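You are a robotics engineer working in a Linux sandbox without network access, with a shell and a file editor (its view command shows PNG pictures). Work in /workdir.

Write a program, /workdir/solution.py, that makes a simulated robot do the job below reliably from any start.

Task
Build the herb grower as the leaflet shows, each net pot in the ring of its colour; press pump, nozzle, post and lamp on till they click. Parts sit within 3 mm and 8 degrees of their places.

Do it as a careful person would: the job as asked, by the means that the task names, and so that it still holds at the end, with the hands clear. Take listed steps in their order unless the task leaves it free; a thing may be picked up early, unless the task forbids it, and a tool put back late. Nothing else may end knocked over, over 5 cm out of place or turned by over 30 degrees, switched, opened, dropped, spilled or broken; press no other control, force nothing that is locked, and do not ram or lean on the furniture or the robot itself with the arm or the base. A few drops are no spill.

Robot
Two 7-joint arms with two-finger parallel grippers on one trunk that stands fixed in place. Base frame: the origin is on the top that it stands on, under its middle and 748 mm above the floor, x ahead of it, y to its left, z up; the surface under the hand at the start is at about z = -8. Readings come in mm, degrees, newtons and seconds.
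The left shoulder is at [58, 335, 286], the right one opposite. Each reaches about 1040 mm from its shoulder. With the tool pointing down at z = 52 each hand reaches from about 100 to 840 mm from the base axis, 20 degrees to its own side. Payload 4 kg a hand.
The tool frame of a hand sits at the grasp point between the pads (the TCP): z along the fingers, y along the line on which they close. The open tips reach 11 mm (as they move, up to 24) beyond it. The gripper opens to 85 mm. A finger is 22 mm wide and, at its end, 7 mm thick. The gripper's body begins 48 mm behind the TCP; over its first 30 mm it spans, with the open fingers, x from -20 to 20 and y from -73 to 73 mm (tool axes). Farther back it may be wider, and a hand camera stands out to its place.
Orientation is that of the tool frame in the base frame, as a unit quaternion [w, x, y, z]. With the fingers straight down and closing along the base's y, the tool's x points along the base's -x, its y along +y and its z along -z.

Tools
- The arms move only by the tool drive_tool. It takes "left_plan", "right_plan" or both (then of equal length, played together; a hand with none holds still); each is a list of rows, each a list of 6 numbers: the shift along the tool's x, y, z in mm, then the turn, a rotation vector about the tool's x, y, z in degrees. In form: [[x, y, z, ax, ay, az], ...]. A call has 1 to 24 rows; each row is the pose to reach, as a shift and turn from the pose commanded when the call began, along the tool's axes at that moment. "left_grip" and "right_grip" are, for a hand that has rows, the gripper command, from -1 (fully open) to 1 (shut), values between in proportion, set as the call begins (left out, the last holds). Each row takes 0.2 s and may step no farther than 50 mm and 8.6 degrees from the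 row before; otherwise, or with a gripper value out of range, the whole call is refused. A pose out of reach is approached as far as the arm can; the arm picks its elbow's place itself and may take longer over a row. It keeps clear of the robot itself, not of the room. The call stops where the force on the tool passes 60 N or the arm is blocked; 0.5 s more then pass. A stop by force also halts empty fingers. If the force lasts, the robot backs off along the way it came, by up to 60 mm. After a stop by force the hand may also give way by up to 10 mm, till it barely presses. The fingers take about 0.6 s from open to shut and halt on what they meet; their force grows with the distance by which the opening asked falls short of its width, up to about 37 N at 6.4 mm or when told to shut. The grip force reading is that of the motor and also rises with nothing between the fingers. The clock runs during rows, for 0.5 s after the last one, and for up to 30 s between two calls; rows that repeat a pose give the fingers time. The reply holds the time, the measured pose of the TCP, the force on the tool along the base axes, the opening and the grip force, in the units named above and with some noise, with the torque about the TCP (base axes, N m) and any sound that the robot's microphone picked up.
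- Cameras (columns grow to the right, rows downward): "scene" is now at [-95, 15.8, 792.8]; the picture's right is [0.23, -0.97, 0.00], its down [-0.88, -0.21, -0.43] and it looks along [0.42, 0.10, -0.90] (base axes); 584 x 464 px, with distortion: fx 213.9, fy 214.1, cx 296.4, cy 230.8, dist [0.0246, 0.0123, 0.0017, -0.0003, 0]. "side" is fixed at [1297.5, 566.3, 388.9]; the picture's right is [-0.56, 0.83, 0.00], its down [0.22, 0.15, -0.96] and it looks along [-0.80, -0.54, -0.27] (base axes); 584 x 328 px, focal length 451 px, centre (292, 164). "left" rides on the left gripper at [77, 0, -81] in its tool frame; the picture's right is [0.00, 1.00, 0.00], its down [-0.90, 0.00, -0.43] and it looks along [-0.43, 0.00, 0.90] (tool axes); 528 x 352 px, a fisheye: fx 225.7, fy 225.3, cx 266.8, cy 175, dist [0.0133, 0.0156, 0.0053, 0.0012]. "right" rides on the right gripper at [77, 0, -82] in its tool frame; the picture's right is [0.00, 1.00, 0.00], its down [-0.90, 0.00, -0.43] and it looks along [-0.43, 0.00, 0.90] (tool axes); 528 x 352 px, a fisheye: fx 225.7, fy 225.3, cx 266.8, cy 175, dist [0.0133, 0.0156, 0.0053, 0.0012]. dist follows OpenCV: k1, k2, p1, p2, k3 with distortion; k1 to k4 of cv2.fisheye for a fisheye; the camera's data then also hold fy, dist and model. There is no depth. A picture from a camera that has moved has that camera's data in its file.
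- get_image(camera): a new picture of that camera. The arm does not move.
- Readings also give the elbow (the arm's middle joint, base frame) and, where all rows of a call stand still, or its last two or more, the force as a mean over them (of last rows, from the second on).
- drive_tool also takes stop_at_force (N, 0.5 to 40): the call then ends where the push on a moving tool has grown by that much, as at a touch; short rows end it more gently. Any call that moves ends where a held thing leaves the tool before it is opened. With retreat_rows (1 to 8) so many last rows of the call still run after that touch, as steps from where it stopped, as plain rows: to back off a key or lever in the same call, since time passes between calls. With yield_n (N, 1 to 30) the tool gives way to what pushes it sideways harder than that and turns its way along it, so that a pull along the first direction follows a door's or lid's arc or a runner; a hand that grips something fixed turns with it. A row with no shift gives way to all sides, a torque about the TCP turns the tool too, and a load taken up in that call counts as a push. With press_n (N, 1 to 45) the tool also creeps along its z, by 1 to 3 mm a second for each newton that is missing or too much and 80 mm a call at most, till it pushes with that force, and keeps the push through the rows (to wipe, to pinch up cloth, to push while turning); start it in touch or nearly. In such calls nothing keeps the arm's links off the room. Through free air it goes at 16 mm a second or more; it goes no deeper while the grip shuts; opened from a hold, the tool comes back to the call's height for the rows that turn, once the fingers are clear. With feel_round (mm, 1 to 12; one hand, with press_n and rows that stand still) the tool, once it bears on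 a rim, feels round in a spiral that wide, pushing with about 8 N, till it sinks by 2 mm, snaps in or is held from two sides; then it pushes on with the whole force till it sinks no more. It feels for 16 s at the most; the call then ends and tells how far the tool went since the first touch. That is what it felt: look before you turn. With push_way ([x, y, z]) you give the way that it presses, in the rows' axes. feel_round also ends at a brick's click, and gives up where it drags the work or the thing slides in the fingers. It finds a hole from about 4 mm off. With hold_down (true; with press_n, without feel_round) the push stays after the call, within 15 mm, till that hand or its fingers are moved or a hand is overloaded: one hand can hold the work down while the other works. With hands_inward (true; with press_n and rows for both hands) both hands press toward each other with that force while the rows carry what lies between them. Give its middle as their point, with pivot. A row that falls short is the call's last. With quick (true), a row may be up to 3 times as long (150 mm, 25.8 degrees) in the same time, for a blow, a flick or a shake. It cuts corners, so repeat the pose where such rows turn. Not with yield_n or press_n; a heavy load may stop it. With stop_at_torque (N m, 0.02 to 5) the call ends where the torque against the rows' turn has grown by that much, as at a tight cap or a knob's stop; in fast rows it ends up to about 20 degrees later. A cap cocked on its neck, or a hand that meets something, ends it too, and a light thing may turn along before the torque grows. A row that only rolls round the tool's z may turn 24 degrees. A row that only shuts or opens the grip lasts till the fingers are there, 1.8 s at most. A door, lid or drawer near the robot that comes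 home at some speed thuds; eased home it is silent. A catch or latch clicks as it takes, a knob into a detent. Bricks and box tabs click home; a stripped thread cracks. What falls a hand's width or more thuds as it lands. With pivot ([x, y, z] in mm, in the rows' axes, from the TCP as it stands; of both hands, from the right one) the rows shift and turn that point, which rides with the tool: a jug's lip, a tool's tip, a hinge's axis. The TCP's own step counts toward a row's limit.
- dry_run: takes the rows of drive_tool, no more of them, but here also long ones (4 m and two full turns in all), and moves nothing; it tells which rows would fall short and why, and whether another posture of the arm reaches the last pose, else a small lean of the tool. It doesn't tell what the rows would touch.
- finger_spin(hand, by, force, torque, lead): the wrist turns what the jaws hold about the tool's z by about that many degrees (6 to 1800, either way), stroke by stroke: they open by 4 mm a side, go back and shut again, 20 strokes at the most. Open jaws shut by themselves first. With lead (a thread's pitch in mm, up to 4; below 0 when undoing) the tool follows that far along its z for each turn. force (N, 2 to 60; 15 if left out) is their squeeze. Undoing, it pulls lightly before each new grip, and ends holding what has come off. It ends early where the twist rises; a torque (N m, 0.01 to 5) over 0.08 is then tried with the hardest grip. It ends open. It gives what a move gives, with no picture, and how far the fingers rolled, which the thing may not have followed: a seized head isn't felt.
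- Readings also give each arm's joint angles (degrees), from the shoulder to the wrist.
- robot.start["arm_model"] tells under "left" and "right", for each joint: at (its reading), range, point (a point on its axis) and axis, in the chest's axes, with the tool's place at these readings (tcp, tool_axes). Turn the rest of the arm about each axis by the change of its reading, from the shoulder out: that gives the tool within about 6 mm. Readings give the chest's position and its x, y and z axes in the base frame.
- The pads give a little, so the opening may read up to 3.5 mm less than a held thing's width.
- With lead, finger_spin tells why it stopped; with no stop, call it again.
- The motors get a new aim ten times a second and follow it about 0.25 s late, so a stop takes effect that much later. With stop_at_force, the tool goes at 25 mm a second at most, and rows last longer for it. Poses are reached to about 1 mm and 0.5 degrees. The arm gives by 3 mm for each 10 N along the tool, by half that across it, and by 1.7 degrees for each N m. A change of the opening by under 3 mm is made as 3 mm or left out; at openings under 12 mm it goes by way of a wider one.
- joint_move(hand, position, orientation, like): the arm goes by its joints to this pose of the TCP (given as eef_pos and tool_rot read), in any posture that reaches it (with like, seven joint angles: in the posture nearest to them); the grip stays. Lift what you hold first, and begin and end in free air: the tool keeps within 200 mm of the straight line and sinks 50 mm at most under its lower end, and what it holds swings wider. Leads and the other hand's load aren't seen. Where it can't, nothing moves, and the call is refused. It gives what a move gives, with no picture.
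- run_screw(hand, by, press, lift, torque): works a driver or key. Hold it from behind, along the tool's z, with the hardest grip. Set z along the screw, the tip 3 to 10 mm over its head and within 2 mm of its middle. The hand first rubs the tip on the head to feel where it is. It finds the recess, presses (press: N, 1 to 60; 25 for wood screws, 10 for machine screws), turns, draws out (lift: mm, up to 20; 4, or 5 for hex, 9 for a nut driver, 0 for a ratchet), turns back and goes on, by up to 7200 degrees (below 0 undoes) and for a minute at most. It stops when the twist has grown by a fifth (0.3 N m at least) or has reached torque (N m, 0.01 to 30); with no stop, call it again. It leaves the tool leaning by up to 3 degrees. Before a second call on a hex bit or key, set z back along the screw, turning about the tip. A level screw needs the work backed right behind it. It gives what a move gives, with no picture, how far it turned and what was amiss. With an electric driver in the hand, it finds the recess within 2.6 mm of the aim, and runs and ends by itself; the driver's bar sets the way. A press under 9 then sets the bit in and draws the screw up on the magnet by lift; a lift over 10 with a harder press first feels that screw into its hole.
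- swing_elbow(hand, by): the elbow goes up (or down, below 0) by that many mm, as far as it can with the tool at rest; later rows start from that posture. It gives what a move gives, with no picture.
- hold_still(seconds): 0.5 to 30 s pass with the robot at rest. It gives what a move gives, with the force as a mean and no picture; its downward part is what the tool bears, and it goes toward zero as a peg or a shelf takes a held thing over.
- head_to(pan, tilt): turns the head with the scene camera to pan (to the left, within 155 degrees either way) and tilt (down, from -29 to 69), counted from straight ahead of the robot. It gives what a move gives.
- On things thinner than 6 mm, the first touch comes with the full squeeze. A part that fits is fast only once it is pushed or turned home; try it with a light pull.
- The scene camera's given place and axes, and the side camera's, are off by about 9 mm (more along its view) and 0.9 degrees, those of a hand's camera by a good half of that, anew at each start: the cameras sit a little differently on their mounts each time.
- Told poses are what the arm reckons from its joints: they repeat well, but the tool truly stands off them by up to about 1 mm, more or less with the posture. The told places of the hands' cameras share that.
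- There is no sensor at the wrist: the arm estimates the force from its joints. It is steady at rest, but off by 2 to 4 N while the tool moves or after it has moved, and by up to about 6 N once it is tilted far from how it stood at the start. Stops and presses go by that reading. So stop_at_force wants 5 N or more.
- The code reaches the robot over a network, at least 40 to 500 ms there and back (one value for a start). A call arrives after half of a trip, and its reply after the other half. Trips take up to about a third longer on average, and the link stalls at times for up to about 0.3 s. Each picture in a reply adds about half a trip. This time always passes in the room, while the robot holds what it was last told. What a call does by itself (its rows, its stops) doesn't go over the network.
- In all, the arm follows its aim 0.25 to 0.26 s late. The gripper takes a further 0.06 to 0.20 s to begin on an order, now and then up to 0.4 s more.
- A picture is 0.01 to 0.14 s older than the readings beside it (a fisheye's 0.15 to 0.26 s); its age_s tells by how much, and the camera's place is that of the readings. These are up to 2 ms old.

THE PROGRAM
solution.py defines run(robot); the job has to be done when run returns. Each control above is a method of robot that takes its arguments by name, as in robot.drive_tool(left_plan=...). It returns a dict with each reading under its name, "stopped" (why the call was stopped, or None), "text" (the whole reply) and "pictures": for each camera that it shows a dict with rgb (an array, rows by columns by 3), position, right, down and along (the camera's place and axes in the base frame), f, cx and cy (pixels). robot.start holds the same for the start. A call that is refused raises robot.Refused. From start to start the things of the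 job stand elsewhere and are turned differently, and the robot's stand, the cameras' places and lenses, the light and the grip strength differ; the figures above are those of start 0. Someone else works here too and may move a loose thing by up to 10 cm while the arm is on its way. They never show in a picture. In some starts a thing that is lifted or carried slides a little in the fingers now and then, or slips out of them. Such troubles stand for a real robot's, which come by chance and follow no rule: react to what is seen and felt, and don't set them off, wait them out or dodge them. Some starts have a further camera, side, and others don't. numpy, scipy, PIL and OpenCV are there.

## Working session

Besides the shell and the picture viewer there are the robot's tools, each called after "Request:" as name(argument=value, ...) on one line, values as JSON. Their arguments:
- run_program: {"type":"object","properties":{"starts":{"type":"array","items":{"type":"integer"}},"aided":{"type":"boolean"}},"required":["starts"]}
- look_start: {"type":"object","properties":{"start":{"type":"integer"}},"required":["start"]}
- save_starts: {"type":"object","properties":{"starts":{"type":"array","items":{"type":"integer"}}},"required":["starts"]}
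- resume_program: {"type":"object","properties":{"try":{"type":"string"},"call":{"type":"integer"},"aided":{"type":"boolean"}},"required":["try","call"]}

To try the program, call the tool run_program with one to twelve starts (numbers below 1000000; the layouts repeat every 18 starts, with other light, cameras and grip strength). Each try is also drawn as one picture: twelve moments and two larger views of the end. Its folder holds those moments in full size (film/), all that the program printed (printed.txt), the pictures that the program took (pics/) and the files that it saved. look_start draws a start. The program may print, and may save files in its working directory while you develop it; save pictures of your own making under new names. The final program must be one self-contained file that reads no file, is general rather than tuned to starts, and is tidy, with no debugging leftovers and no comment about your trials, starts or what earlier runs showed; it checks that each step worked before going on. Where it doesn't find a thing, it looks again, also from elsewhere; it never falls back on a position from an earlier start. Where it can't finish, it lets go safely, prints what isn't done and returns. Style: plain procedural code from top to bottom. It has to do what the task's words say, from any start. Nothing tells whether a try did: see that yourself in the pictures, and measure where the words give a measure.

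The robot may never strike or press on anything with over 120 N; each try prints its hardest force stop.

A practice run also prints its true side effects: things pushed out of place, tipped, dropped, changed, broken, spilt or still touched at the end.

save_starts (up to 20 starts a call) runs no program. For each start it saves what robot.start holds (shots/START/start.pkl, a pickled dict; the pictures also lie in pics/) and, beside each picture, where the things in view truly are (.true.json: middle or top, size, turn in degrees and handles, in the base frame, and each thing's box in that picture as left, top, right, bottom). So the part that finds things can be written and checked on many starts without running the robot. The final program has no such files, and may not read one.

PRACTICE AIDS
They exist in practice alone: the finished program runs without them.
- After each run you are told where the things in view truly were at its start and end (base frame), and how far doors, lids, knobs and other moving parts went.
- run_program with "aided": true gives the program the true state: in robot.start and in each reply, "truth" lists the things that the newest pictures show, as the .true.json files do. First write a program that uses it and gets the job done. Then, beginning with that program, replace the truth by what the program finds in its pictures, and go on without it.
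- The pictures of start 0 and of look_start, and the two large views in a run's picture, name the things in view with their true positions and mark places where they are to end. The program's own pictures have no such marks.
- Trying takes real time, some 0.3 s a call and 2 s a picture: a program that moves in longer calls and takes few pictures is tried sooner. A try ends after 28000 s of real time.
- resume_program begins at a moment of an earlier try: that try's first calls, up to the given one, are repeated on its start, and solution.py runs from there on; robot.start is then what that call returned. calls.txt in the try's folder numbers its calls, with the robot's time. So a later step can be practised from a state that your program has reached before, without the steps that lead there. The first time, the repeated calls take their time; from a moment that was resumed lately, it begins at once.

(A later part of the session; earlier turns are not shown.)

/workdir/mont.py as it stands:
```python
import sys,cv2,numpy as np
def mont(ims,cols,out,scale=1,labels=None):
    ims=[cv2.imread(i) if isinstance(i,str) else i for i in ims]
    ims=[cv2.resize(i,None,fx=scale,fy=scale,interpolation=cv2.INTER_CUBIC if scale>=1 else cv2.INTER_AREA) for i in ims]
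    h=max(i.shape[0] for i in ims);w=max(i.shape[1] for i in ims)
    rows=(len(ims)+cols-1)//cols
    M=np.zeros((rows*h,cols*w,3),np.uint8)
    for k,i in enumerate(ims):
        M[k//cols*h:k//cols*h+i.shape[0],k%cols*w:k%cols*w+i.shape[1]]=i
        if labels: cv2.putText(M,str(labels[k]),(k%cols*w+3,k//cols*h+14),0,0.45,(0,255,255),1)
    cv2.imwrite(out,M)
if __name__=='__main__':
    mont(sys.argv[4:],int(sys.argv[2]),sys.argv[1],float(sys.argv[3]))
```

```bash
cd /workdir; cat > base0.py <<'E'
import numpy as np, cv2, pickle, time
from scipy.spatial.transform import Rotation as Rot
S={}
def quat(q): return Rot.from_quat([q[1],q[2],q[3],q[0]]).as_matrix()
def pose(h): 
    r=S['r']; return np.array(r[h+'_eef_pos'],float),quat(r[h+'_tool_rot'])
def down(yaw):
    c,s=np.cos(np.radians(yaw)),np.sin(np.radians(yaw))
    return np.array([[c,s,0],[s,-c,0],[0,0,-1.]])
def init(robot):
    S['robot']=robot;S['r']=robot.start;S['pics']=[]
    for h in ('left','right'): S[h]=pose(h)
def move(h,p=None,R=None,grip=None,step=45,**kw):
    while True:
        p0,R0=S[h]
        p=p0 if p is None else np.array(p,float); R=R0 if R is None else R
        d=R0.T@(p-p0); w=Rot.from_matrix(R0.T@R).as_rotvec(degrees=True)
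        n=max(1,int(np.ceil(max(np.linalg.norm(d)/step,np.linalg.norm(w)/8.3))))
        m=min(n,24)
        rows=[list(map(float,np.r_[d,w]*(i+1)/n)) for i in range(m)]
        a={h+'_plan':rows}
        if grip is not None: a[h+'_grip']=grip
        r=S['r']=S['robot'].drive_tool(**a,**kw)
        S[h]=(p0+R0@d*m/n,R0@Rot.from_rotvec(w*m/n,degrees=True).as_matrix())
        if r['stopped'] or kw:
            print('stopped',r['stopped']); S[h]=pose(h); return r
        if m==n: return r
def pic(c,tag=''):
    r=S['r']=S['robot'].get_image(camera=c)
    p=dict(r['pictures'][c]); p['tag']=tag; p['cam']=c
    if c in('left','right'): p['tcp'],p['R']=pose(c); p['gap']=r[c+'_finger_gap']; p['q']=r[c+'_joint angles']
    p['truth']=r.get('truth')
    S['pics'].append(p); return p
def save(): pickle.dump(S['pics'],open('mypics.pkl','wb'))
CR=np.array([[0,1,0],[-.9021,0,-.4315],[-.4315,0,.9021]]).T; CP=np.array([77,0,-81.])
def campose(pos,along,upish):
    a=np.array(along,float);a/=np.linalg.norm(a); d=-np.array(upish,float); d-=a*(a@d); d/=np.linalg.norm(d)
    R=np.c_[np.cross(d,a),d,a]@CR.T; R=Rot.from_matrix(R).as_matrix()
    return np.array(pos)-R@CP,R
E
cat base0.py > solution.py; cat >> solution.py <<'E'
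def run(robot):
    init(robot)
    print([m for m in dir(robot) if not m.startswith('_')])
    t=time.time()
    r=move('left',[520,330,300],down(180)); print(r['text'],list(r),list(r['pictures']),time.time()-t)
    for y in (-170,-120,-60,0):
        r=move('right',[480,-260,300],down(y)); print(y,r['right_joint angles'],r['right_eef_pos'],r['clock'],time.time()-t)
    print(r['text'])
    a=np.array([340,139,-8.]);u=np.array([.212,.977,0]);n=np.array([.848,-.184,.497]);v=np.cross(n,u)
    for (s,tt,d) in [(-210,170,260),(-370,235,150),(-290,235,150),(-210,235,150),(-130,235,150),(-50,235,150),(-50,160,150),(-130,160,150),(-210,160,150),(-290,160,150),(-370,160,150),(-350,125,155),(-230,125,155),(-100,125,155)]:
        p,R=campose(a+u*s+v*tt+n*d,-n,v)
        r=move('right',p,R); print(p.round(),r['right_joint angles'],r['right_eef_pos'],r['clock'],time.time()-t)
        pic('right')
    save()
E
```

```text
(no output)
```

Request:
run_program(starts=[0], aided=true)

```text
start 0: the program crashed; ended at 8 s after 7 calls; force stops 0; side effects: none; picture: runs/002_start0/film.png
truly, at the start (base frame, mm): herb grower tank middle [448.0, -128.0, 26.0], turned 70.0 degrees; filter block middle [687.0, 109.0, 8.0], turned 168.0 degrees; level float middle [683.0, 55.0, 32.0], turned -76.0 degrees; planting deck middle [429.0, 291.0, 5.0], turned 3.0 degrees; green net pot middle [713.0, 230.0, 14.0], turned -18.0 degrees; peat pellet middle [589.0, -172.0, 17.0], turned -14.0 degrees; seedling dome middle [631.0, 73.0, 7.0], turned 76.0 degrees; yellow net pot middle [705.0, 168.0, 14.0], turned -21.0 degrees; peat pellet middle [585.0, 95.0, 17.0], turned 166.0 degrees; seedling dome middle [586.0, -3.0, 7.0], turned 166.0 degrees; purple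 net pot middle [479.0, -291.0, 14.0], turned -14.0 degrees; peat pellet middle [575.0, -220.0, 17.0], turned 99.0 degrees; seedling dome middle [419.0, -287.0, 7.0], turned 76.0 degrees; red net pot middle [661.0, -6.0, 14.0], turned 0.0 degrees; peat pellet middle [561.0, -262.0, 17.0], turned 59.0 degrees; seedling dome middle [467.0, 22.0, 7.0], turned 152.0 degrees
truly, at the end (base frame, mm): herb grower tank middle [448.0, -128.0, 26.0], turned 70.0 degrees; filter block middle [687.0, 109.0, 8.0], turned 168.0 degrees; level float middle [683.0, 55.0, 32.0], turned -76.0 degrees; planting deck middle [429.0, 291.0, 5.0], turned 3.0 degrees; green net pot middle [713.0, 230.0, 14.0], turned -18.0 degrees; peat pellet middle [589.0, -172.0, 17.0], turned -14.0 degrees; seedling dome middle [631.0, 73.0, 7.0], turned 76.0 degrees; yellow net pot middle [705.0, 168.0, 14.0], turned -21.0 degrees; peat pellet middle [585.0, 95.0, 17.0], turned 166.0 degrees; seedling dome middle [586.0, -3.0, 7.0], turned 166.0 degrees; purple net pot middle [479.0, -291.0, 14.0], turned -14.0 degrees; peat pellet middle [575.0, -220.0, 17.0], turned 99.0 degrees; seedling dome middle [419.0, -287.0, 7.0], turned 76.0 degrees; red net pot middle [661.0, -6.0, 14.0], turned 0.0 degrees; peat pellet middle [561.0, -262.0, 17.0], turned 59.0 degrees; seedling dome middle [467.0, 22.0, 7.0], turned 152.0 degrees
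r_gap', 'left_finger_force', 'left_joint angles', 'left_elbow', 'right_eef_pos', 'right_tool_rot', 'right_force', 'right_ft_torque', 'right_finger_gap', 'right_finger_force', 'right_joint angles', 'right_elbow', "left joints allow a turn about the tool's z of", 'chest position', 'chest axes', 'head pan, tilt', 'truth', 'pictures'] [] 0.756392240524292
-170 [-34.0, 34.0, -73.8, 86.3, 32.6, 84.1, 149.6] [479.8, -259.2, 299.7] 2.1 1.4841547012329102
-120 [-32.0, 59.2, -108.9, 86.2, 58.5, 108.0, 175.5] [480.1, -260.0, 300.3] 4.2 2.798072099685669
-60 [-27.6, 66.6, -118.8, 86.8, 65.3, 117.6, 175.2] [478.7, -258.8, 299.3] 5.3 3.4716956615448
0 [-27.6, 66.6, -118.8, 87.0, 65.3, 117.6, 175.5] [478.0, -258.9, 298.8] 6.2 4.400110721588135
clock: 6.2
left_eef_pos: [519.3, 330.2, 300.4]
left_tool_rot: [0.0, 0.0, 1.0, 0.0]
left_force: [-0.7, -2.0, 1.7]
left_ft_torque: [0.33, -0.17, -0.1]
left_finger_gap: 85.2
left_finger_force: 0.0
left_joint angles: [-32.3, 30.1, -53.5, 80.1, 24.0, 81.6, 159.2]
left_elbow: [230.3, 447.0, 653.0]
right_eef_pos: [478.0, -258.9, 298.8]
right_tool_rot: [0.0, -0.553, 0.833, -0.001]
right_force: [-0.1, 1.4, -1.8]
right_ft_torque: [-0.18, -0.18, -0.06]
right_finger_gap: 85.2
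right_finger_force: 0.1
right_joint angles: [-27.6, 66.6, -118.8, 87.0, 65.3, 117.6, 175.5]
right_elbow: [393.0, -521.0, 457.9]
right hand out of reach, approached as far as the arm can: row 1 (row 1: joint 6, 7 at its end (1 is at the shoulder); short by 1.0 mm and 7.0 degrees)
right joints allow a turn about the tool's z of: [360.0, 0.0]
chest position: [0.2, -0.1, 285.8]
chest axes: [[1.0, 0.0, 0.0], [0.0, 1.0, 0.0], [0.0, 0.0, 1.0]]
head pan, tilt: [13.6, 64.5]
[360. -80. 186.] [-27.7, 66.5, -118.9, 87.9, 65.8, 117.1, 175.5] [478.5, -257.5, 298.0] 7.2 5.089520692825317
Traceback (most recent call last):
  File "solution.py", line 52, in run
    pic('right')
    ~~~^^^^^^^^^
  File "solution.py", line 31, in pic
    if c in('left','right'): p['tcp'],p['R']=pose(c); p['gap']=r[c+'_finger_gap']; p['q']=r[c+'_joint angles']
                                             ~~~~^^^
  File "solution.py", line 6, in pose
    r=S['r']; return np.array(r[h+'_eef_pos'],float),quat(r[h+'_tool_rot'])
                              ~^^^^^^^^^^^^^^
KeyError: 'right_eef_pos'
```

```bash
cd /workdir; head -c 1500 runs/002_start0/printed.txt; ls runs/002_start0; cat runs/002_start0/calls.txt | cut -c1-200
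python3 - <<'E'
for f in ['base0.py','solution.py']:
    s=open(f).read()
    s=s.replace("r=S['r']=S['robot'].get_image(camera=c)\n    p=dict(r['pictures'][c]);","g=S['robot'].get_image(camera=c); r=S['r']\n    p=dict(g['pictures'][c]);").replace("p['truth']=r.get('truth')","p['truth']=g.get('truth')").replace("(-170,-120,-60,0)","(120,60,0)")
    open(f,'w').write(s)
E
```

```text
['Refused', 'start']
clock: 1.0
left_eef_pos: [519.2, 330.7, 300.7]
left_tool_rot: [0.001, 0.001, 1.0, -0.002]
left_force: [-0.9, -2.1, 2.2]
left_ft_torque: [0.37, -0.19, -0.09]
left_finger_gap: 85.2
left_finger_force: 0.0
left_joint angles: [-32.6, 30.0, -53.6, 80.1, 23.9, 81.6, 159.4]
left_elbow: [228.9, 448.1, 653.1]
right_eef_pos: [475.6, -263.6, 333.6]
right_tool_rot: [0.001, 0.001, 1.0, 0.0]
right_force: [0.0, 0.0, -0.3]
right_ft_torque: [-0.01, 0.0, -0.03]
right_finger_gap: 85.2
right_finger_force: 0.1
right_joint angles: [-34.4, 30.6, -72.6, 82.3, 29.1, 87.9, 143.2]
right_elbow: [227.0, -456.0, 651.0]
left joints allow a turn about the tool's z of: [50.0, -360.0]
chest position: [0.2, -0.1, 285.8]
chest axes: [[1.0, 0.0, 0.0], [0.0, 1.0, 0.0], [0.0, 0.0, 1.0]]
head pan, tilt: [13.6, 64.5] ['stopped', 'text', 'clock', 'left_eef_pos', 'left_tool_rot', 'left_force', 'left_ft_torque', 'left_finger_gap', 'left_finger_force', 'left_joint angles', 'left_elbow', 'right_eef_pos', 'right_tool_rot', 'right_force', 'right_ft_torque', 'right_finger_gap', 'right_finger_force', 'right_joint angles', 'right_elbow', "left joints allow a turn about the tool's z of", 'chest position', 'chest axes', 'head pan, tilt', 'truth', 'pictures'] [] 0.756392240524292
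-170 [-34.0, 34.0, -73.8, 86.3, 32.6, 84.1, 149.6] [479.8, -259.2, 299.7] 2.1 1.4841547012329102
-120 [-32.0, 59.2, -108.9, 86.2, 58.5, 108.0, 175.5] [480.1, -260.0, 300.3] 4.2 2.798072099685669
-60 [-27.6, 66.6, -118.8, 86.8, 65.3, calls.txt
film
film.png
pics
printed.txt
solution.py
1 1.0 s drive_tool
2 2.1 s drive_tool
3 4.2 s drive_tool
4 5.3 s drive_tool
5 6.2 s drive_tool
6 7.2 s drive_tool
7 7.4 s get_image
```

Request:
run_program(starts=[0], aided=true)

```text
start 0: the program ran to its end; ended at 36 s after 32 calls; force stops 0; side effects: none; picture: runs/003_start0/film.png
truly, at the start (base frame, mm): herb grower tank middle [448.0, -128.0, 26.0], turned 70.0 degrees; filter block middle [687.0, 109.0, 8.0], turned 168.0 degrees; level float middle [683.0, 55.0, 32.0], turned -76.0 degrees; planting deck middle [429.0, 291.0, 5.0], turned 3.0 degrees; green net pot middle [713.0, 230.0, 14.0], turned -18.0 degrees; peat pellet middle [589.0, -172.0, 17.0], turned -14.0 degrees; seedling dome middle [631.0, 73.0, 7.0], turned 76.0 degrees; yellow net pot middle [705.0, 168.0, 14.0], turned -21.0 degrees; peat pellet middle [585.0, 95.0, 17.0], turned 166.0 degrees; seedling dome middle [586.0, -3.0, 7.0], turned 166.0 degrees; purple net pot middle [479.0, -291.0, 14.0], turned -14.0 degrees; peat pellet middle [575.0, -220.0, 17.0], turned 99.0 degrees; seedling dome middle [419.0, -287.0, 7.0], turned 76.0 degrees; red net pot middle [661.0, -6.0, 14.0], turned 0.0 degrees; peat pellet middle [561.0, -262.0, 17.0], turned 59.0 degrees; seedling dome middle [467.0, 22.0, 7.0], turned 152.0 degrees
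truly, at the end (base frame, mm): herb grower tank middle [544.0, 45.0, 26.0], turned 27.0 degrees; filter block middle [713.0, 118.0, 8.0], turned -150.0 degrees; level float middle [702.0, 58.0, 32.0], turned -82.0 degrees; planting deck middle [430.0, 292.0, 5.0], turned 4.0 degrees; green net pot middle [713.0, 230.0, 14.0], turned -18.0 degrees; peat pellet middle [589.0, -172.0, 17.0], turned -14.0 degrees; seedling dome middle [688.0, 101.0, 7.0], turned 41.0 degrees; yellow net pot middle [705.0, 168.0, 14.0], turned -21.0 degrees; peat pellet middle [615.0, 193.0, 3.0], turned 37.0 degrees; seedling dome middle [669.0, 65.0, 7.0], turned -168.0 degrees; purple net pot middle [479.0, -291.0, 14.0], turned -14.0 degrees; peat pellet middle [575.0, -220.0, 17.0], turned 99.0 degrees; seedling dome middle [419.0, -287.0, 7.0], turned 76.0 degrees; red net pot middle [667.0, -10.0, 14.0], turned -7.0 degrees; peat pellet middle [561.0, -262.0, 17.0], turned 59.0 degrees; seedling dome middle [648.0, 107.0, 7.0], turned 162.0 degrees
725266456604
60 [-17.5, 21.3, -38.7, 86.5, 13.4, 77.1, 37.5] [480.2, -259.0, 300.1] 5.6 3.794860601425171
0 [-9.9, 19.1, -26.7, 86.9, 8.4, 76.2, -17.7] [479.9, -259.4, 300.0] 7.9 5.554299354553223
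clock: 7.9
left_eef_pos: [519.3, 330.2, 300.4]
left_tool_rot: [0.0, 0.0, 1.0, 0.0]
left_force: [-0.7, -1.9, 1.8]
left_ft_torque: [0.32, -0.17, -0.1]
left_finger_gap: 85.2
left_finger_force: 0.1
left_joint angles: [-32.3, 30.1, -53.5, 80.1, 24.0, 81.6, 159.2]
left_elbow: [230.3, 447.0, 653.0]
right_eef_pos: [479.9, -259.4, 300.0]
right_tool_rot: [-0.002, 1.0, -0.002, -0.003]
right_force: [1.5, 0.7, -0.8]
right_ft_torque: [-0.03, 0.23, -0.08]
right_finger_gap: 85.2
right_finger_force: 0.1
right_joint angles: [-9.9, 19.1, -26.7, 86.9, 8.4, 76.2, -17.7]
right_elbow: [192.1, -359.1, 684.2]
right joints allow a turn about the tool's z of: [170.0, -240.0]
chest position: [0.2, -0.1, 285.8]
chest axes: [[1.0, 0.0, 0.0], [0.0, 1.0, 0.0], [0.0, 0.0, 1.0]]
head pan, tilt: [13.6, 64.5]
[360. -80. 186.] [-5.9, 88.3, -67.0, 60.2, -0.3, 112.9, 112.5] [360.3, -79.9, 186.3] 12.8 9.003242492675781
[ 201. -209.  188.] [-30.2, 83.1, -64.9, 104.2, 5.2, 92.9, 116.2] [201.1, -209.2, 188.4] 14.9 11.369468927383423
[ 218. -131.  188.] [-19.7, 84.6, -66.5, 97.6, 1.8, 89.7, 113.8] [217.8, -132.1, 188.1] 17.0 13.456577062606812
[235. -53. 188.] [-9.0, 86.0, -68.0, 88.0, -0.9, 89.1, 111.6] [234.9, -53.6, 188.0] 18.5 14.916156768798828
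[252.  25. 188.] [1.5, 87.6, -69.0, 75.9, -3.1, 90.9, 109.6] [251.6, 24.5, 187.7] 19.9 16.46813154220581
[269. 103. 188.] [12.6, 89.4, -69.8, 60.1, -4.9, 95.6, 107.5] [268.6, 102.6, 188.2] 21.3 17.85015106201172
[306.  95. 123.] [14.8, 95.7, -67.2, 47.9, -1.7, 103.4, 112.2] [305.2, 95.5, 123.3] 23.5 19.61939525604248
[289.  17. 123.] [2.8, 93.5, -65.4, 65.7, 0.5, 97.2, 114.5] [287.7, 17.4, 122.9] 24.9 21.113115549087524
[272. -61. 123.] [-8.0, 92.3, -64.5, 78.2, 3.9, 95.0, 115.9] [271.7, -60.9, 123.6] 26.4 22.65381669998169
[ 255. -139.  123.] [-18.2, 90.8, -62.4, 87.5, 7.0, 95.2, 118.1] [254.6, -139.0, 123.2] 27.8 24.070974349975586
[ 238. -217.  123.] [-27.8, 89.4, -60.0, 93.9, 10.9, 97.8, 120.8] [237.3, -216.0, 122.4] 30.0 25.960317373275757
[ 263. -202.   95.] [-24.3, 92.5, -59.3, 86.2, 12.0, 100.6, 122.2] [263.3, -201.9, 95.9] 31.9 28.02598285675049
[289. -85.  95.] [-9.5, 94.7, -62.6, 74.3, 6.6, 99.0, 118.6] [288.7, -85.7, 95.1] 34.3 30.748164415359497
[316.  42.  95.] [8.7, 97.4, -65.6, 52.1, 1.5, 104.2, 115.5] [315.9, 42.2, 95.2] 35.9 34.11715769767761
```

```bash
cd /workdir; ls runs/003_start0 runs/003_start0/pics; python3 -c "
import pickle,cv2
from mont import mont
P=pickle.load(open('runs/003_start0/mypics.pkl','rb'))
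cv2.imwrite('v/a.png',cv2.resize(P[0]['rgb'][:,:,::-1],None,fx=3,fy=3,interpolation=cv2.INTER_CUBIC))
mont([p['rgb'][70:250,170:360,::-1] for p in P[1:7]],3,'v/b.png',3.2)
mont([p['rgb'][70:250,170:360,::-1] for p in P[7:13]],3,'v/c.png',3.2)
for p in P: print([t['name'] for t in (p['truth'] if isinstance(p['truth'],list) else p['truth']['things'])])
"
```

```text
runs/003_start0:
calls.txt
film
film.png
mypics.pkl
pics
printed.txt
solution.py

runs/003_start0/pics:
000_left.json
000_left.png
000_right.json
000_right.png
000_scene.json
000_scene.png
000_side.json
000_side.png
008_right.json
008_right.png
010_right.json
010_right.png
012_right.json
012_right.png
015_right.json
015_right.png
017_right.json
017_right.png
019_right.json
019_right.png
021_right.json
021_right.png
024_right.json
024_right.png
026_right.json
026_right.png
028_right.json
028_right.png
031_right.json
031_right.png
033_right.json
033_right.png
035_right.json
035_right.png
038_right.json
038_right.png
['herb grower tank', 'filter block', 'level float', 'planting deck', 'green net pot', 'peat pellet', 'seedling dome', 'yellow net pot', 'peat pellet', 'seedling dome', 'purple net pot', 'peat pellet', 'seedling dome', 'red net pot', 'peat pellet', 'seedling dome']
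['herb grower tank', 'filter block', 'level float', 'planting deck', 'green net pot', 'peat pellet', 'seedling dome', 'yellow net pot', 'peat pellet', 'seedling dome', 'purple net pot', 'peat pellet', 'seedling dome', 'red net pot', 'peat pellet', 'seedling dome']
['herb grower tank', 'filter block', 'level float', 'planting deck', 'green net pot', 'peat pellet', 'seedling dome', 'yellow net pot', 'peat pellet', 'seedling dome', 'purple net pot', 'peat pellet', 'seedling dome', 'red net pot', 'peat pellet', 'seedling dome']
['herb grower tank', 'filter block', 'level float', 'planting deck', 'green net pot', 'peat pellet', 'seedling dome', 'yellow net pot', 'peat pellet', 'seedling dome', 'purple net pot', 'peat pellet', 'seedling dome', 'red net pot', 'peat pellet', 'seedling dome']
['herb grower tank', 'filter block', 'level float', 'planting deck', 'green net pot', 'peat pellet', 'seedling dome', 'yellow net pot', 'peat pellet', 'seedling dome', 'purple net pot', 'peat pellet', 'seedling dome', 'red net pot', 'peat pellet', 'seedling dome']
['herb grower tank', 'filter block', 'level float', 'planting deck', 'green net pot', 'peat pellet', 'seedling dome', 'yellow net pot', 'peat pellet', 'seedling dome', 'purple net pot', 'peat pellet', 'seedling dome', 'red net pot', 'peat pellet', 'seedling dome']
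['herb grower tank', 'filter block', 'level float', 'planting deck', 'green net pot', 'peat pellet', 'seedling dome', 'yellow net pot', 'peat pellet', 'seedling dome', 'purple net pot', 'peat pellet', 'seedling dome', 'red net pot', 'peat pellet', 'seedling dome']
['herb grower tank', 'filter block', 'level float', 'planting deck', 'green net pot', 'peat pellet', 'seedling dome', 'yellow net pot', 'peat pellet', 'seedling dome', 'purple net pot', 'peat pellet', 'seedling dome', 'red net pot', 'peat pellet', 'seedling dome']
['herb grower tank', 'filter block', 'level float', 'planting deck', 'green net pot', 'peat pellet', 'seedling dome', 'yellow net pot', 'peat pellet', 'seedling dome', 'purple net pot', 'peat pellet', 'seedling dome', 'red net pot', 'peat pellet', 'seedling dome']
['herb grower tank', 'filter block', 'level float', 'planting deck', 'green net pot', 'peat pellet', 'seedling dome', 'yellow net pot', 'peat pellet', 'seedling dome', 'purple net pot', 'peat pellet', 'seedling dome', 'red net pot', 'peat pellet', 'seedling dome']
['herb grower tank', 'filter block', 'level float', 'planting deck', 'green net pot', 'peat pellet', 'seedling dome', 'yellow net pot', 'peat pellet', 'seedling dome', 'purple net pot', 'peat pellet', 'seedling dome', 'red net pot', 'peat pellet', 'seedling dome']
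['herb grower tank', 'filter block', 'level float', 'planting deck', 'green net pot', 'peat pellet', 'seedling dome', 'yellow net pot', 'peat pellet', 'seedling dome', 'purple net pot', 'peat pellet', 'seedling dome', 'red net pot', 'peat pellet', 'seedling dome']
['herb grower tank', 'filter block', 'level float', 'planting deck', 'green net pot', 'peat pellet', 'seedling dome', 'yellow net pot', 'peat pellet', 'seedling dome', 'purple net pot', 'peat pellet', 'seedling dome', 'red net pot', 'peat pellet', 'seedling dome']
['herb grower tank', 'filter block', 'level float', 'planting deck', 'green net pot', 'peat pellet', 'seedling dome', 'yellow net pot', 'peat pellet', 'seedling dome', 'purple net pot', 'peat pellet', 'seedling dome', 'red net pot', 'peat pellet', 'seedling dome']
```

View /workdir/v/a.png

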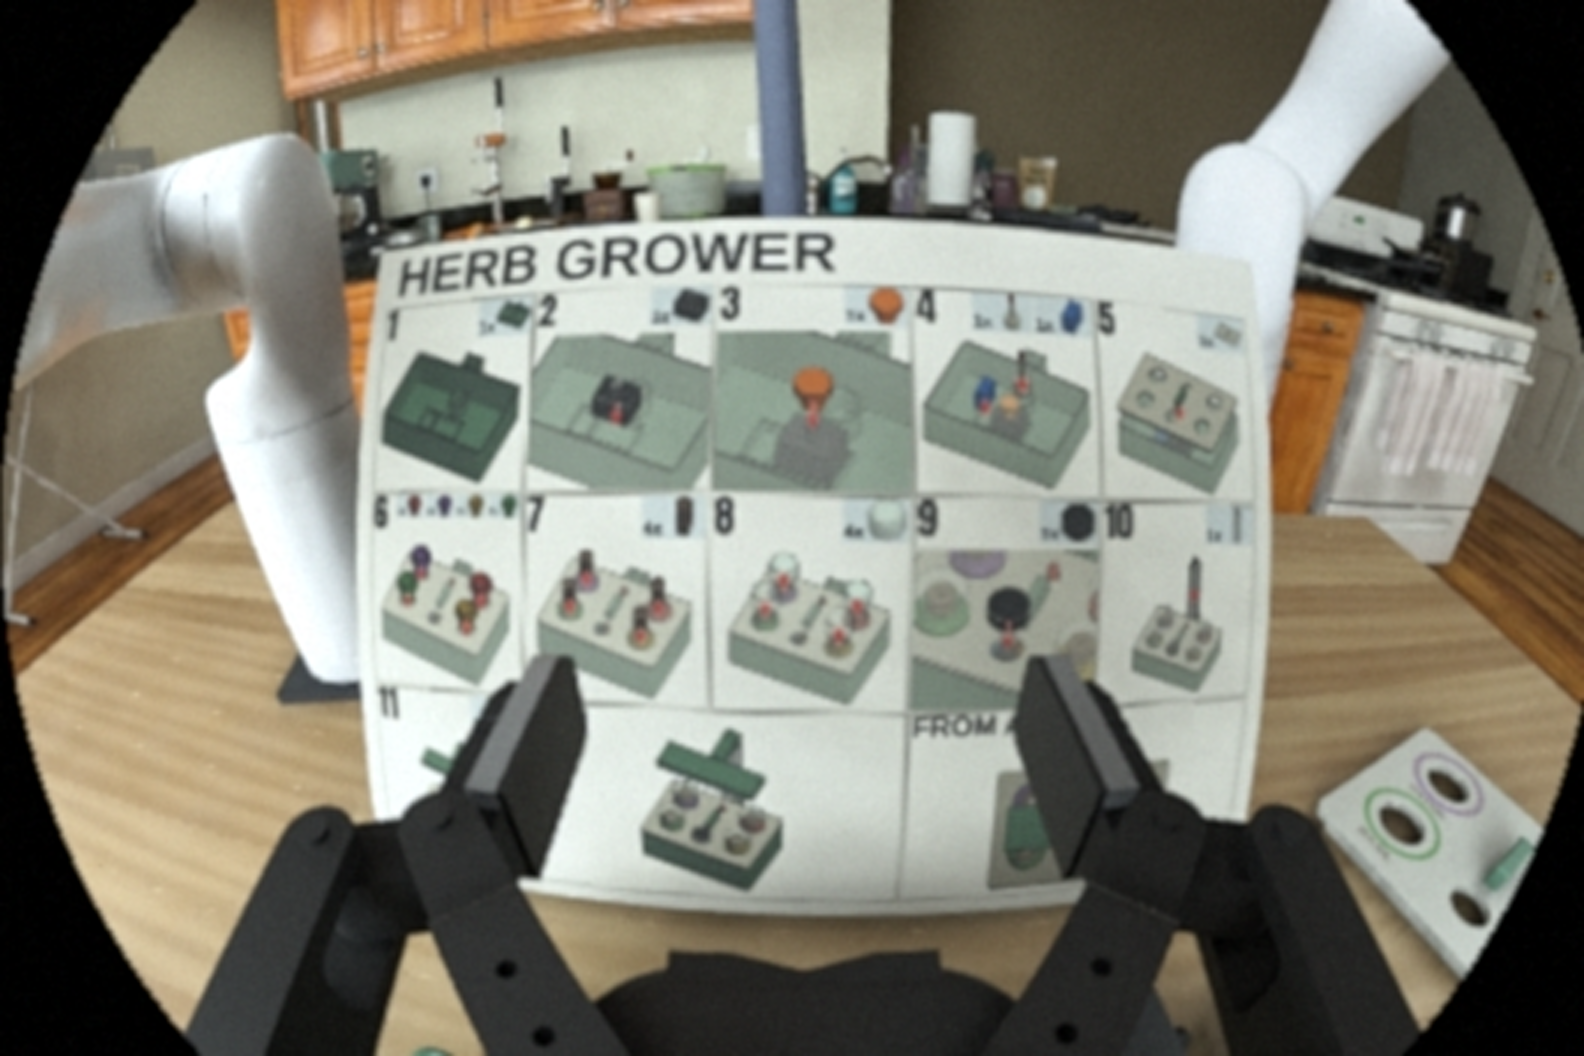

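View /workdir/v/b.png

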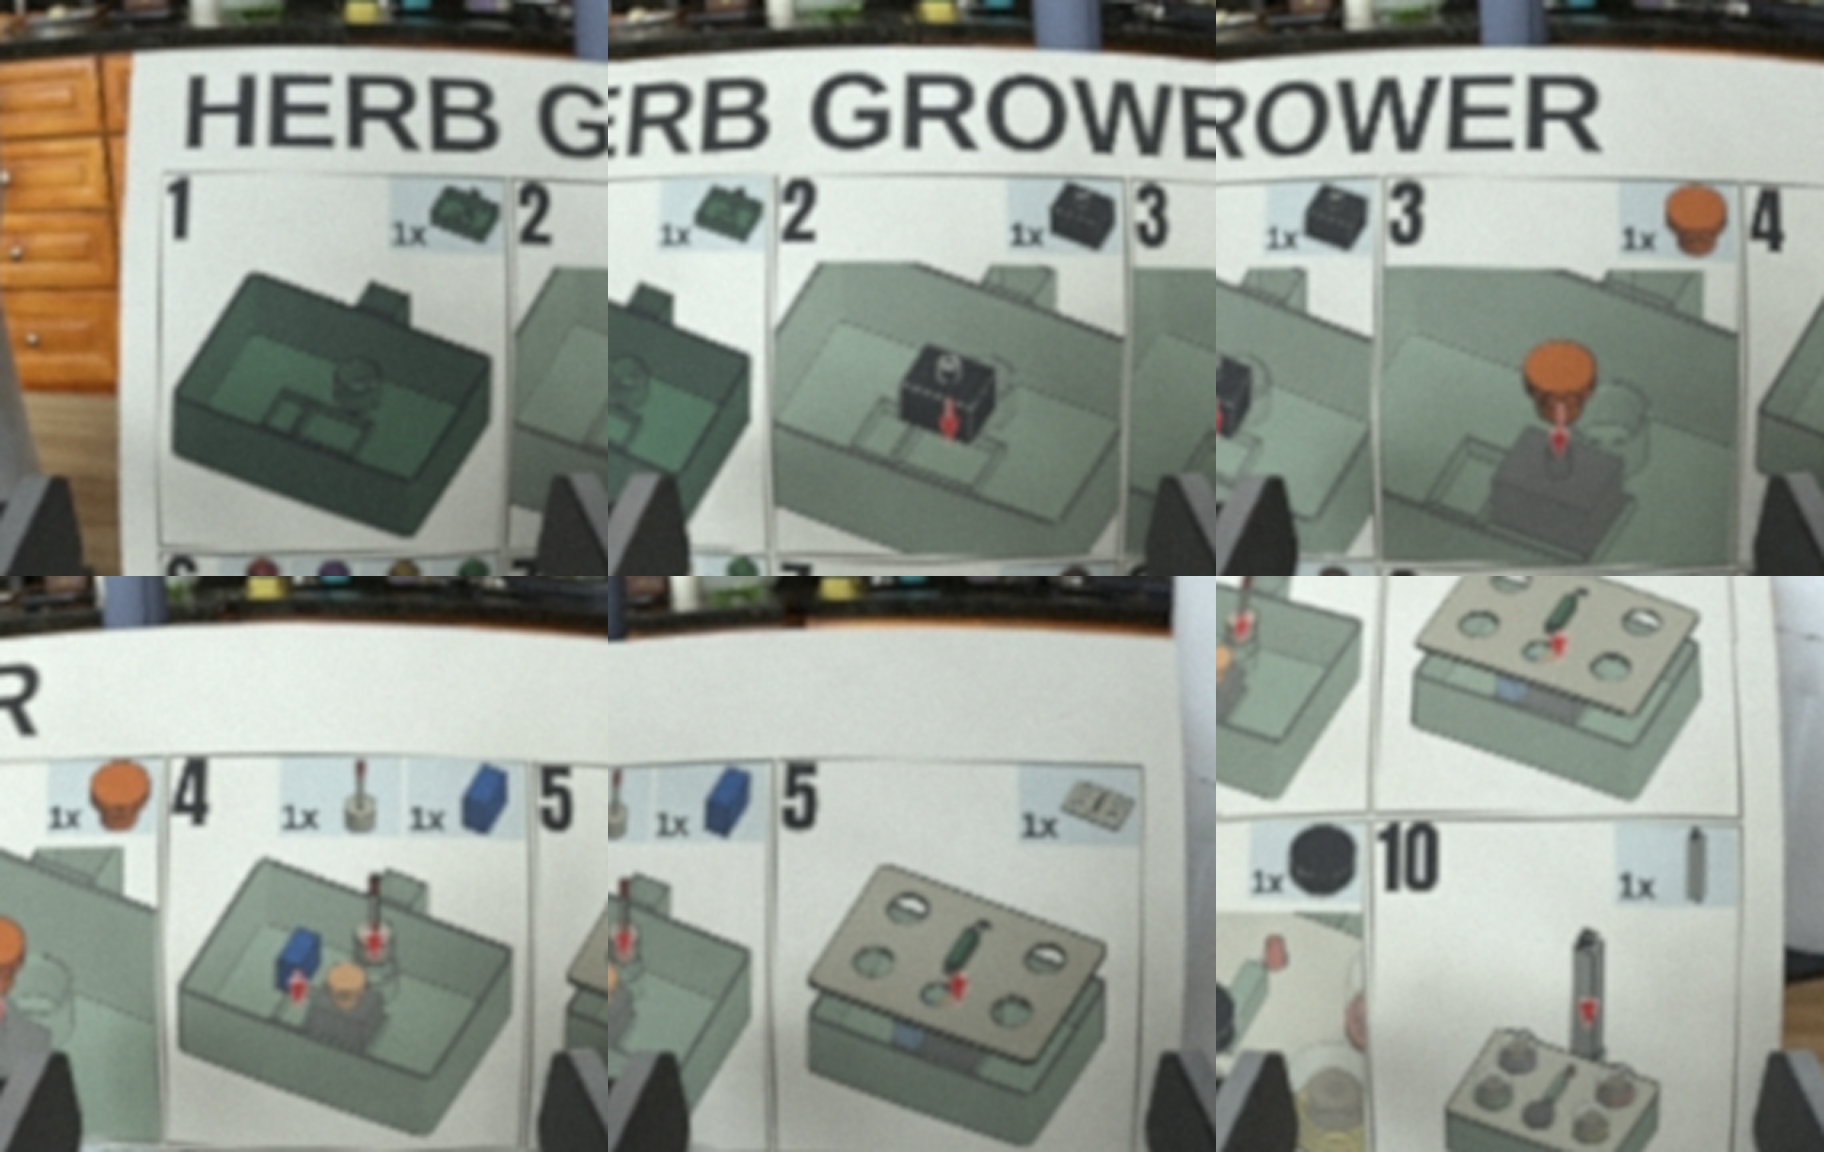

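View /workdir/v/c.png

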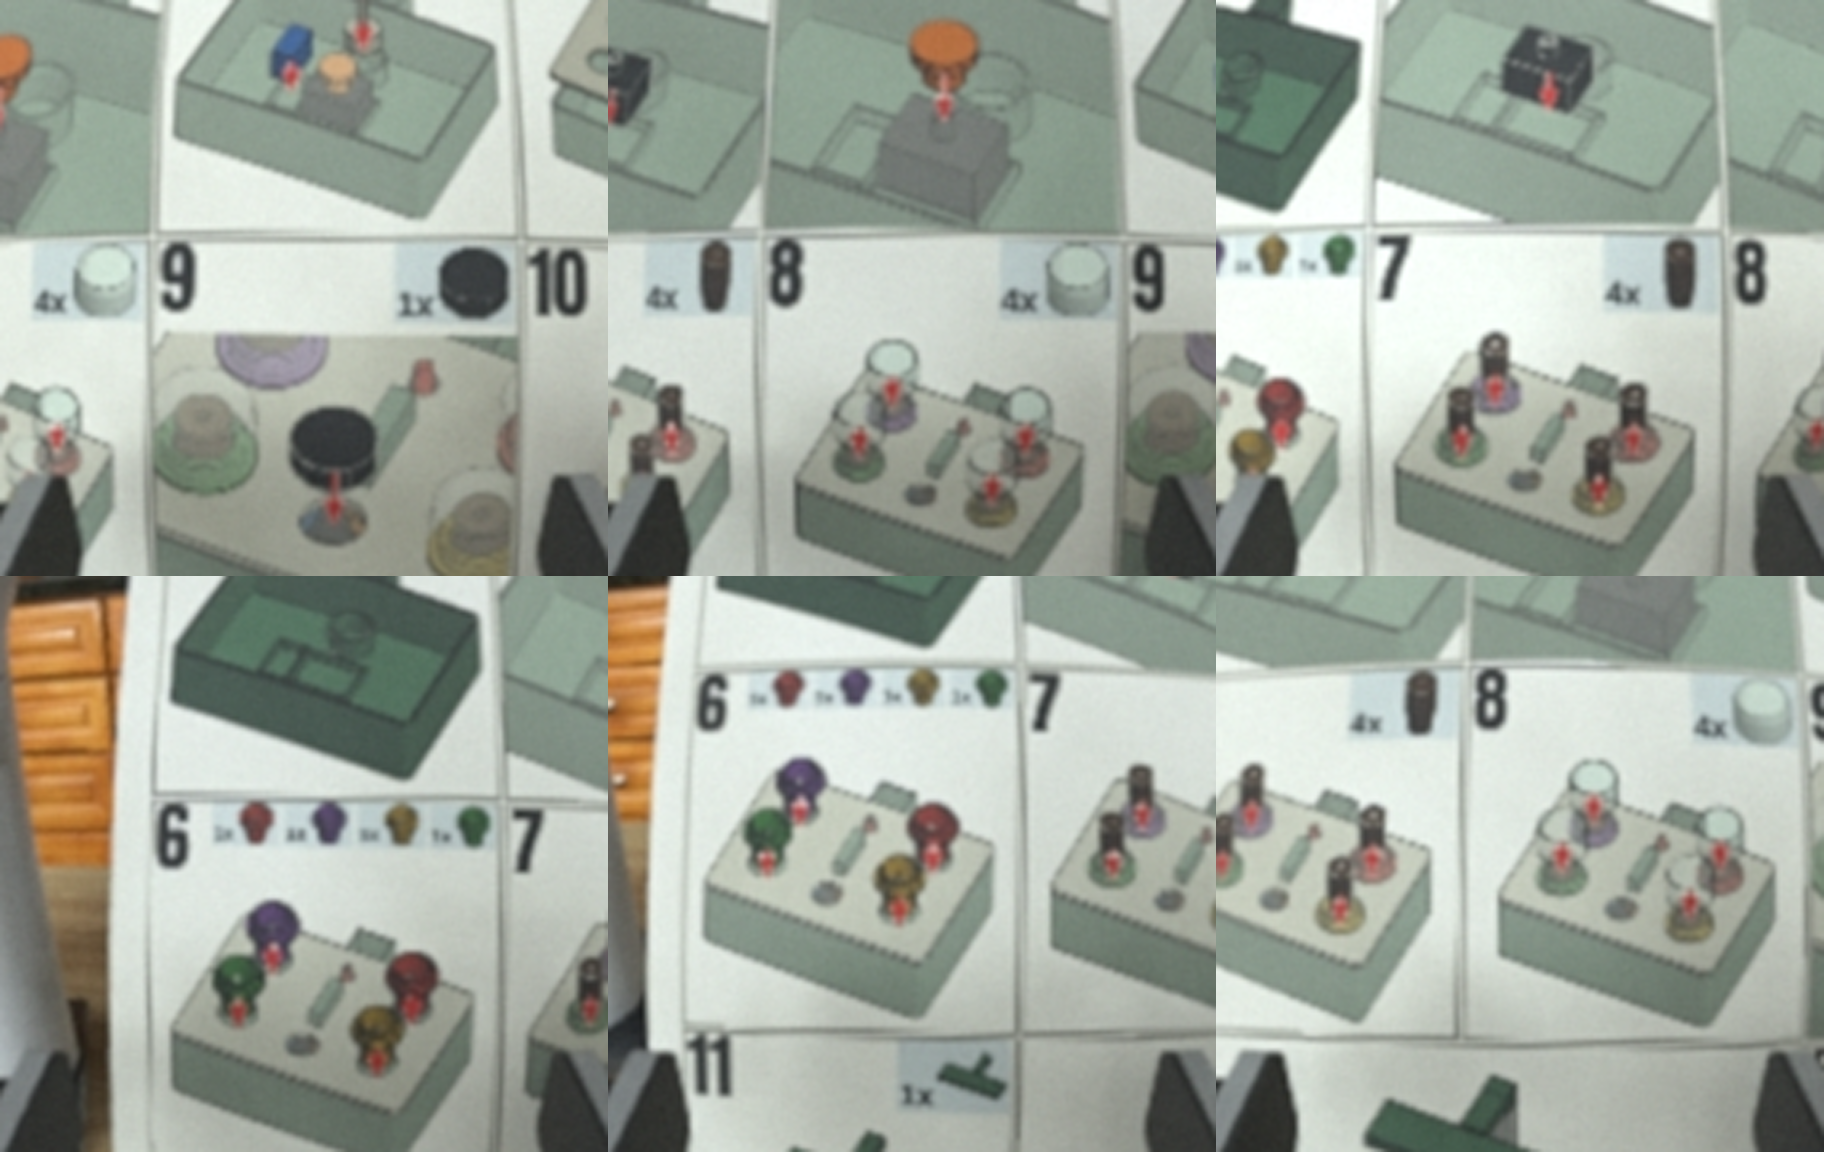

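```bash
cd /workdir; cat >> base0.py <<'E'
def toolR(yaw,tilt=0,roll=0): return down(yaw)@Rot.from_euler('YX',[tilt,roll],degrees=True).as_matrix()
def view(h,target,yaw,tilt,dist,roll=0,tag=''):
    R=toolR(yaw,tilt,roll); p=np.array(target)-R@CR[:,2]*dist-R@CP
    if np.linalg.norm(p[:2]-S[h][0][:2])>30 and min(p[2],S[h][0][2])<110:
        move(h,np.r_[S[h][0][:2],max(120,S[h][0][2])]); move(h,np.r_[p[:2],max(120,p[2])],R)
    r=move(h,p,R); r=S['r']=S['robot'].hold_still(seconds=0.5)
    print(len(S['pics']),tag,p.round(),(pose(h)[0]-p).round(1),r[h+'_joint angles'])
    return pic(h,tag)
E
cat base0.py > solution.py; cat >> solution.py <<'E'
def run(robot):
    init(robot)
    move('right',[400,-500,330],down(150))
    L='left'
    D=[429,291,0]
    for yaw,tilt,d,roll in [(180,0,280,0),(180,20,210,0),(135,-20,220,0),(90,20,200,0),(90,0,220,25),(45,0,220,-20),(0,20,190,0),(0,-30,190,0),(-45,0,220,0),(-90,15,200,0),(-90,-30,190,0)]:
        view(L,D,yaw,tilt,d,roll,'deck')
    for yaw,tilt,d in [(-90,-30,170),(-30,-30,170),(0,20,200),(60,0,200)]:
        view(L,[620,200,0],yaw,tilt,d,0,'lamp')
    for yaw,tilt,d in [(90,-30,140),(150,-30,140),(170,10,160)]:
        view(L,[705,190,15],yaw,tilt,d,0,'pots')
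    for yaw,tilt,d in [(170,-30,190),(120,-30,190),(80,0,200)]:
        view(L,[660,60,15],yaw,tilt,d,0,'float')
    for yaw,tilt,d in [(100,-20,180),(150,-20,190)]:
        view(L,[615,-90,5],yaw,tilt,d,0,'noz')
    for yaw,tilt,d in [(160,15,250),(160,-15,230),(110,-15,220),(70,15,230),(70,-20,220),(20,10,230),(-20,15,230),(-20,-10,230)]:
        view(L,[450,-128,15],yaw,tilt,d,0,'tank')
    for yaw,tilt,d in [(-20,-20,180),(30,-30,160),(80,-30,140),(120,-25,150),(160,10,190)]:
        view(L,[405,45,10],yaw,tilt,d,0,'pump')
    for yaw,tilt,d in [(80,-30,200),(80,20,230)]:
        view(L,[500,75,5],yaw,tilt,d,0,'post')
    save()
E
```

```text
(no output)
```

Request:
run_program(starts=[0])

```text
start 0: the program ran to its end; ended at 182 s after 161 calls; force stops 3, the hardest at 75 N; side effects: herb grower peat0 on the floor; herb grower peat2 on the floor; herb grower peat3 on the floor; picture: runs/004_start0/film.png
truly, at the start (base frame, mm): herb grower tank middle [448.0, -128.0, 26.0], turned 70.0 degrees; filter block middle [687.0, 109.0, 8.0], turned 168.0 degrees; level float middle [683.0, 55.0, 32.0], turned -76.0 degrees; planting deck middle [429.0, 291.0, 5.0], turned 3.0 degrees; green net pot middle [713.0, 230.0, 14.0], turned -18.0 degrees; peat pellet middle [589.0, -172.0, 17.0], turned -14.0 degrees; seedling dome middle [631.0, 73.0, 7.0], turned 76.0 degrees; yellow net pot middle [705.0, 168.0, 14.0], turned -21.0 degrees; peat pellet middle [585.0, 95.0, 17.0], turned 166.0 degrees; seedling dome middle [586.0, -3.0, 7.0], turned 166.0 degrees; purple net pot middle [479.0, -291.0, 14.0], turned -14.0 degrees; peat pellet middle [575.0, -220.0, 17.0], turned 99.0 degrees; seedling dome middle [419.0, -287.0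, 7.0], turned 76.0 degrees; red net pot middle [661.0, -6.0, 14.0], turned 0.0 degrees; peat pellet middle [561.0, -262.0, 17.0], turned 59.0 degrees; seedling dome middle [467.0, 22.0, 7.0], turned 152.0 degrees
truly, at the end (base frame, mm): 
d stopped in row 1 (left hand): the force on the tool passed its limit at 61 N (the readings are from after the stop); the commanded pose is now the measured one
14 lamp [625. 208.  99.] [-180.     2.4   76.9] [-10.1, 71.7, -103.4, 110.5, 77.8, 117.2, 176.5]
15 pots [705. 198.  63.] [-260.3   12.3  113.8] [-10.1, 71.7, -103.4, 110.5, 77.8, 117.2, 176.5]
16 pots [698. 194.  63.] [-259.6   15.2  109.4] [8.4, 49.5, -69.4, 129.8, 84.7, 97.7, 100.5]
17 pots [724. 187.  76.] [-264.1    3.3  103.4] [24.1, 52.6, -38.7, 84.6, 54.8, 104.6, 113.3]
stopped stopped in row 5 (left hand): the arm was blocked; the commanded pose is now the measured one
18 float [611.  69.  91.] [-0.3  0.8 -0.6] [7.4, 46.4, -36.2, 101.4, 82.3, 34.0, 91.9]
19 float [635. 103.  91.] [-0.6  0.3 -0.4] [-26.2, 78.5, -85.8, 91.7, 81.4, 55.6, 174.1]
20 float [662.  69. 114.] [-24.4  31.   -0.3] [-23.6, 86.9, -101.8, 88.8, 89.7, 73.1, 175.1]
21 noz [610. -62.  81.] [68.5 29.6 70.2] [-14.4, 90.3, -101.5, 90.6, 111.2, 57.9, 139.3]
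22 noz [584. -72.  88.] [78.4 20.2 76.7] [-1.4, 86.5, -104.3, 88.1, 119.9, 81.1, 80.2]
23 tank [ 457. -131.  163.] [119.8  -7.3 105.7] [12.3, 78.6, -119.5, 51.7, 86.6, 93.3, 96.9]
24 tank [ 399. -109.  131.] [128.2 -62.8 103.6] [17.7, 75.1, -103.8, 81.6, 108.9, 91.2, 59.2]
25 tank [434. -83. 124.] [107.3 -53.8  89.4] [2.7, 78.9, -102.9, 96.9, 111.1, 74.6, 106.0]
26 tank [ 446. -139.  143.] [128.1 -17.3 108.2] [22.1, 72.0, -104.1, 47.7, 91.5, 96.0, 175.3]
27 tank [470. -74. 119.] [ 89.2 -38.1  75.9] [-7.4, 91.9, -109.1, 102.6, 115.4, 64.9, 151.0]
28 tank [ 450. -128.  143.] [120.4 -18.6 102.4] [57.3, 38.7, 25.9, 71.8, 157.3, -45.8, 86.4]
29 tank [ 439. -124.  143.] [120.7 -27.3 101.7] [66.9, 36.0, 32.9, 84.3, 154.8, -29.2, 125.7]
30 tank [ 491. -143.  136.] [121.3  10.7 106.9] [35.8, 45.0, 12.8, 59.7, 141.1, -59.8, 147.0]
31 pump [432.  35.  86.] [  41.4 -121.1   28.6] [24.9, 42.1, -6.7, 95.0, 132.8, -38.3, 170.3]
32 pump [426.  57.  69.] [  33.6 -140.8   19.9] [-15.4, 72.1, -62.7, 111.5, 124.1, 3.9, 163.7]
33 pump [406.  53.  58.] [  45.1 -156.9   26.5] [-7.8, 109.1, -91.5, 128.6, 158.5, 71.7, 115.0]
34 pump [399.  55.  64.] [  43.3 -159.3   24.9] [11.9, 106.9, -101.3, 126.1, 153.1, 106.1, 75.2]
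35 pump [415.  41. 100.] [  38.4 -127.4   25.6] [2.9, 101.7, -122.7, 104.2, 107.2, 94.5, 62.1]
36 post [510. 132.  86.] [ -36.5 -107.5  -30.3] [-34.3, 113.6, -85.6, 134.6, 153.5, 57.2, 129.6]
37 post [496.  53. 131.] [  3.  -64.7   5.1] [-2.4, 73.0, -93.3, 89.2, 78.1, 82.4, 149.5]
```

```bash
cd /workdir; head -22 runs/004_start0/printed.txt; python3 -c "
import pickle,cv2
from mont import mont
P=pickle.load(open('runs/004_start0/mypics.pkl','rb'))
mont([p['rgb'][:,:,::-1] for p in P[0:12]],3,'v/b.png',1)
"
```

```text
0 deck [385. 291. 172.] [0.9 0.2 0. ] [-36.1, 22.5, -55.3, 118.1, 23.9, 51.1, 147.5]
1 deck [453. 291. 107.] [0.1 0.1 0.4] [-21.5, 48.7, -45.0, 91.5, 27.4, 73.5, 148.8]
2 deck [389. 331. 104.] [0.1 0.5 0.1] [-68.1, 48.7, -79.7, 135.5, 69.7, 36.0, 165.4]
3 deck [429. 266.  97.] [-0.5  0.4 -0.2] [-17.9, 83.3, -100.5, 111.1, 78.4, 117.2, 175.0]
4 deck [479. 309. 106.] [-47.8 -40.1   0.8] [-18.3, 81.6, -100.8, 110.6, 77.4, 117.1, 175.2]
5 deck [413. 332. 110.] [  1.7 -60.   -1.9] [-18.5, 79.8, -100.9, 118.2, 77.7, 115.3, 175.2]
6 deck [403. 291.  87.] [ 16.1 -22.8  -3.5] [-17.6, 81.7, -97.2, 118.4, 81.0, 113.5, 175.4]
7 deck [479. 291.  76.] [-61.9 -13.6  32.8] [-19.5, 81.8, -103.5, 118.9, 78.7, 117.5, 175.3]
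8 deck [442. 278. 117.] [-31.3 -35.1  15.8] [-12.9, 77.1, -101.8, 114.4, 74.0, 117.2, 175.1]
9 deck [429. 308.  98.] [-19.9 -64.4  14.9] [-12.9, 78.1, -99.0, 116.0, 75.9, 114.9, 175.2]
10 deck [429. 241.  76.] [-20.8   9.9  50.6] [-14.6, 78.8, -103.1, 116.4, 74.9, 117.5, 175.7]
11 lamp [620. 167.  64.] [-393.1  172.7  103.5] [-24.1, 56.4, -117.6, 144.5, 43.0, 97.0, 155.5]
12 lamp [649. 183.  64.] [-442.1  112.1  132.7] [-15.2, 32.6, -114.8, 144.3, 38.7, 83.4, 134.1]
stopped stopped in row 7 (left hand): the force on the tool passed its limit at 75 N (the readings are from after the stop); the commanded pose is now the measured one
stopped stopped in row 5 (left hand): the force on the tool passed its limit at 74 N (the readings are from after the stop); the commanded pose is now the measured one
13 lamp [595. 200.  97.] [-294.    17.6  114.7] [17.6, 41.9, -69.7, 118.5, 48.4, 100.8, 142.4]
stopped stopped in row 1 (left hand): the force on the tool passed its limit at 61 N (the readings are from after the stop); the commanded pose is now the measured one
14 lamp [625. 208.  99.] [-180.     2.4   76.9] [-10.1, 71.7, -103.4, 110.5, 77.8, 117.2, 176.5]
15 pots [705. 198.  63.] [-260.3   12.3  113.8] [-10.1, 71.7, -103.4, 110.5, 77.8, 117.2, 176.5]
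16 pots [698. 194.  63.] [-259.6   15.2  109.4] [8.4, 49.5, -69.4, 129.8, 84.7, 97.7, 100.5]
17 pots [724. 187.  76.] [-264.1    3.3  103.4] [24.1, 52.6, -38.7, 84.6, 54.8, 104.6, 113.3]
stopped stopped in row 5 (left hand): the arm was blocked; the commanded pose is now the measured one
```

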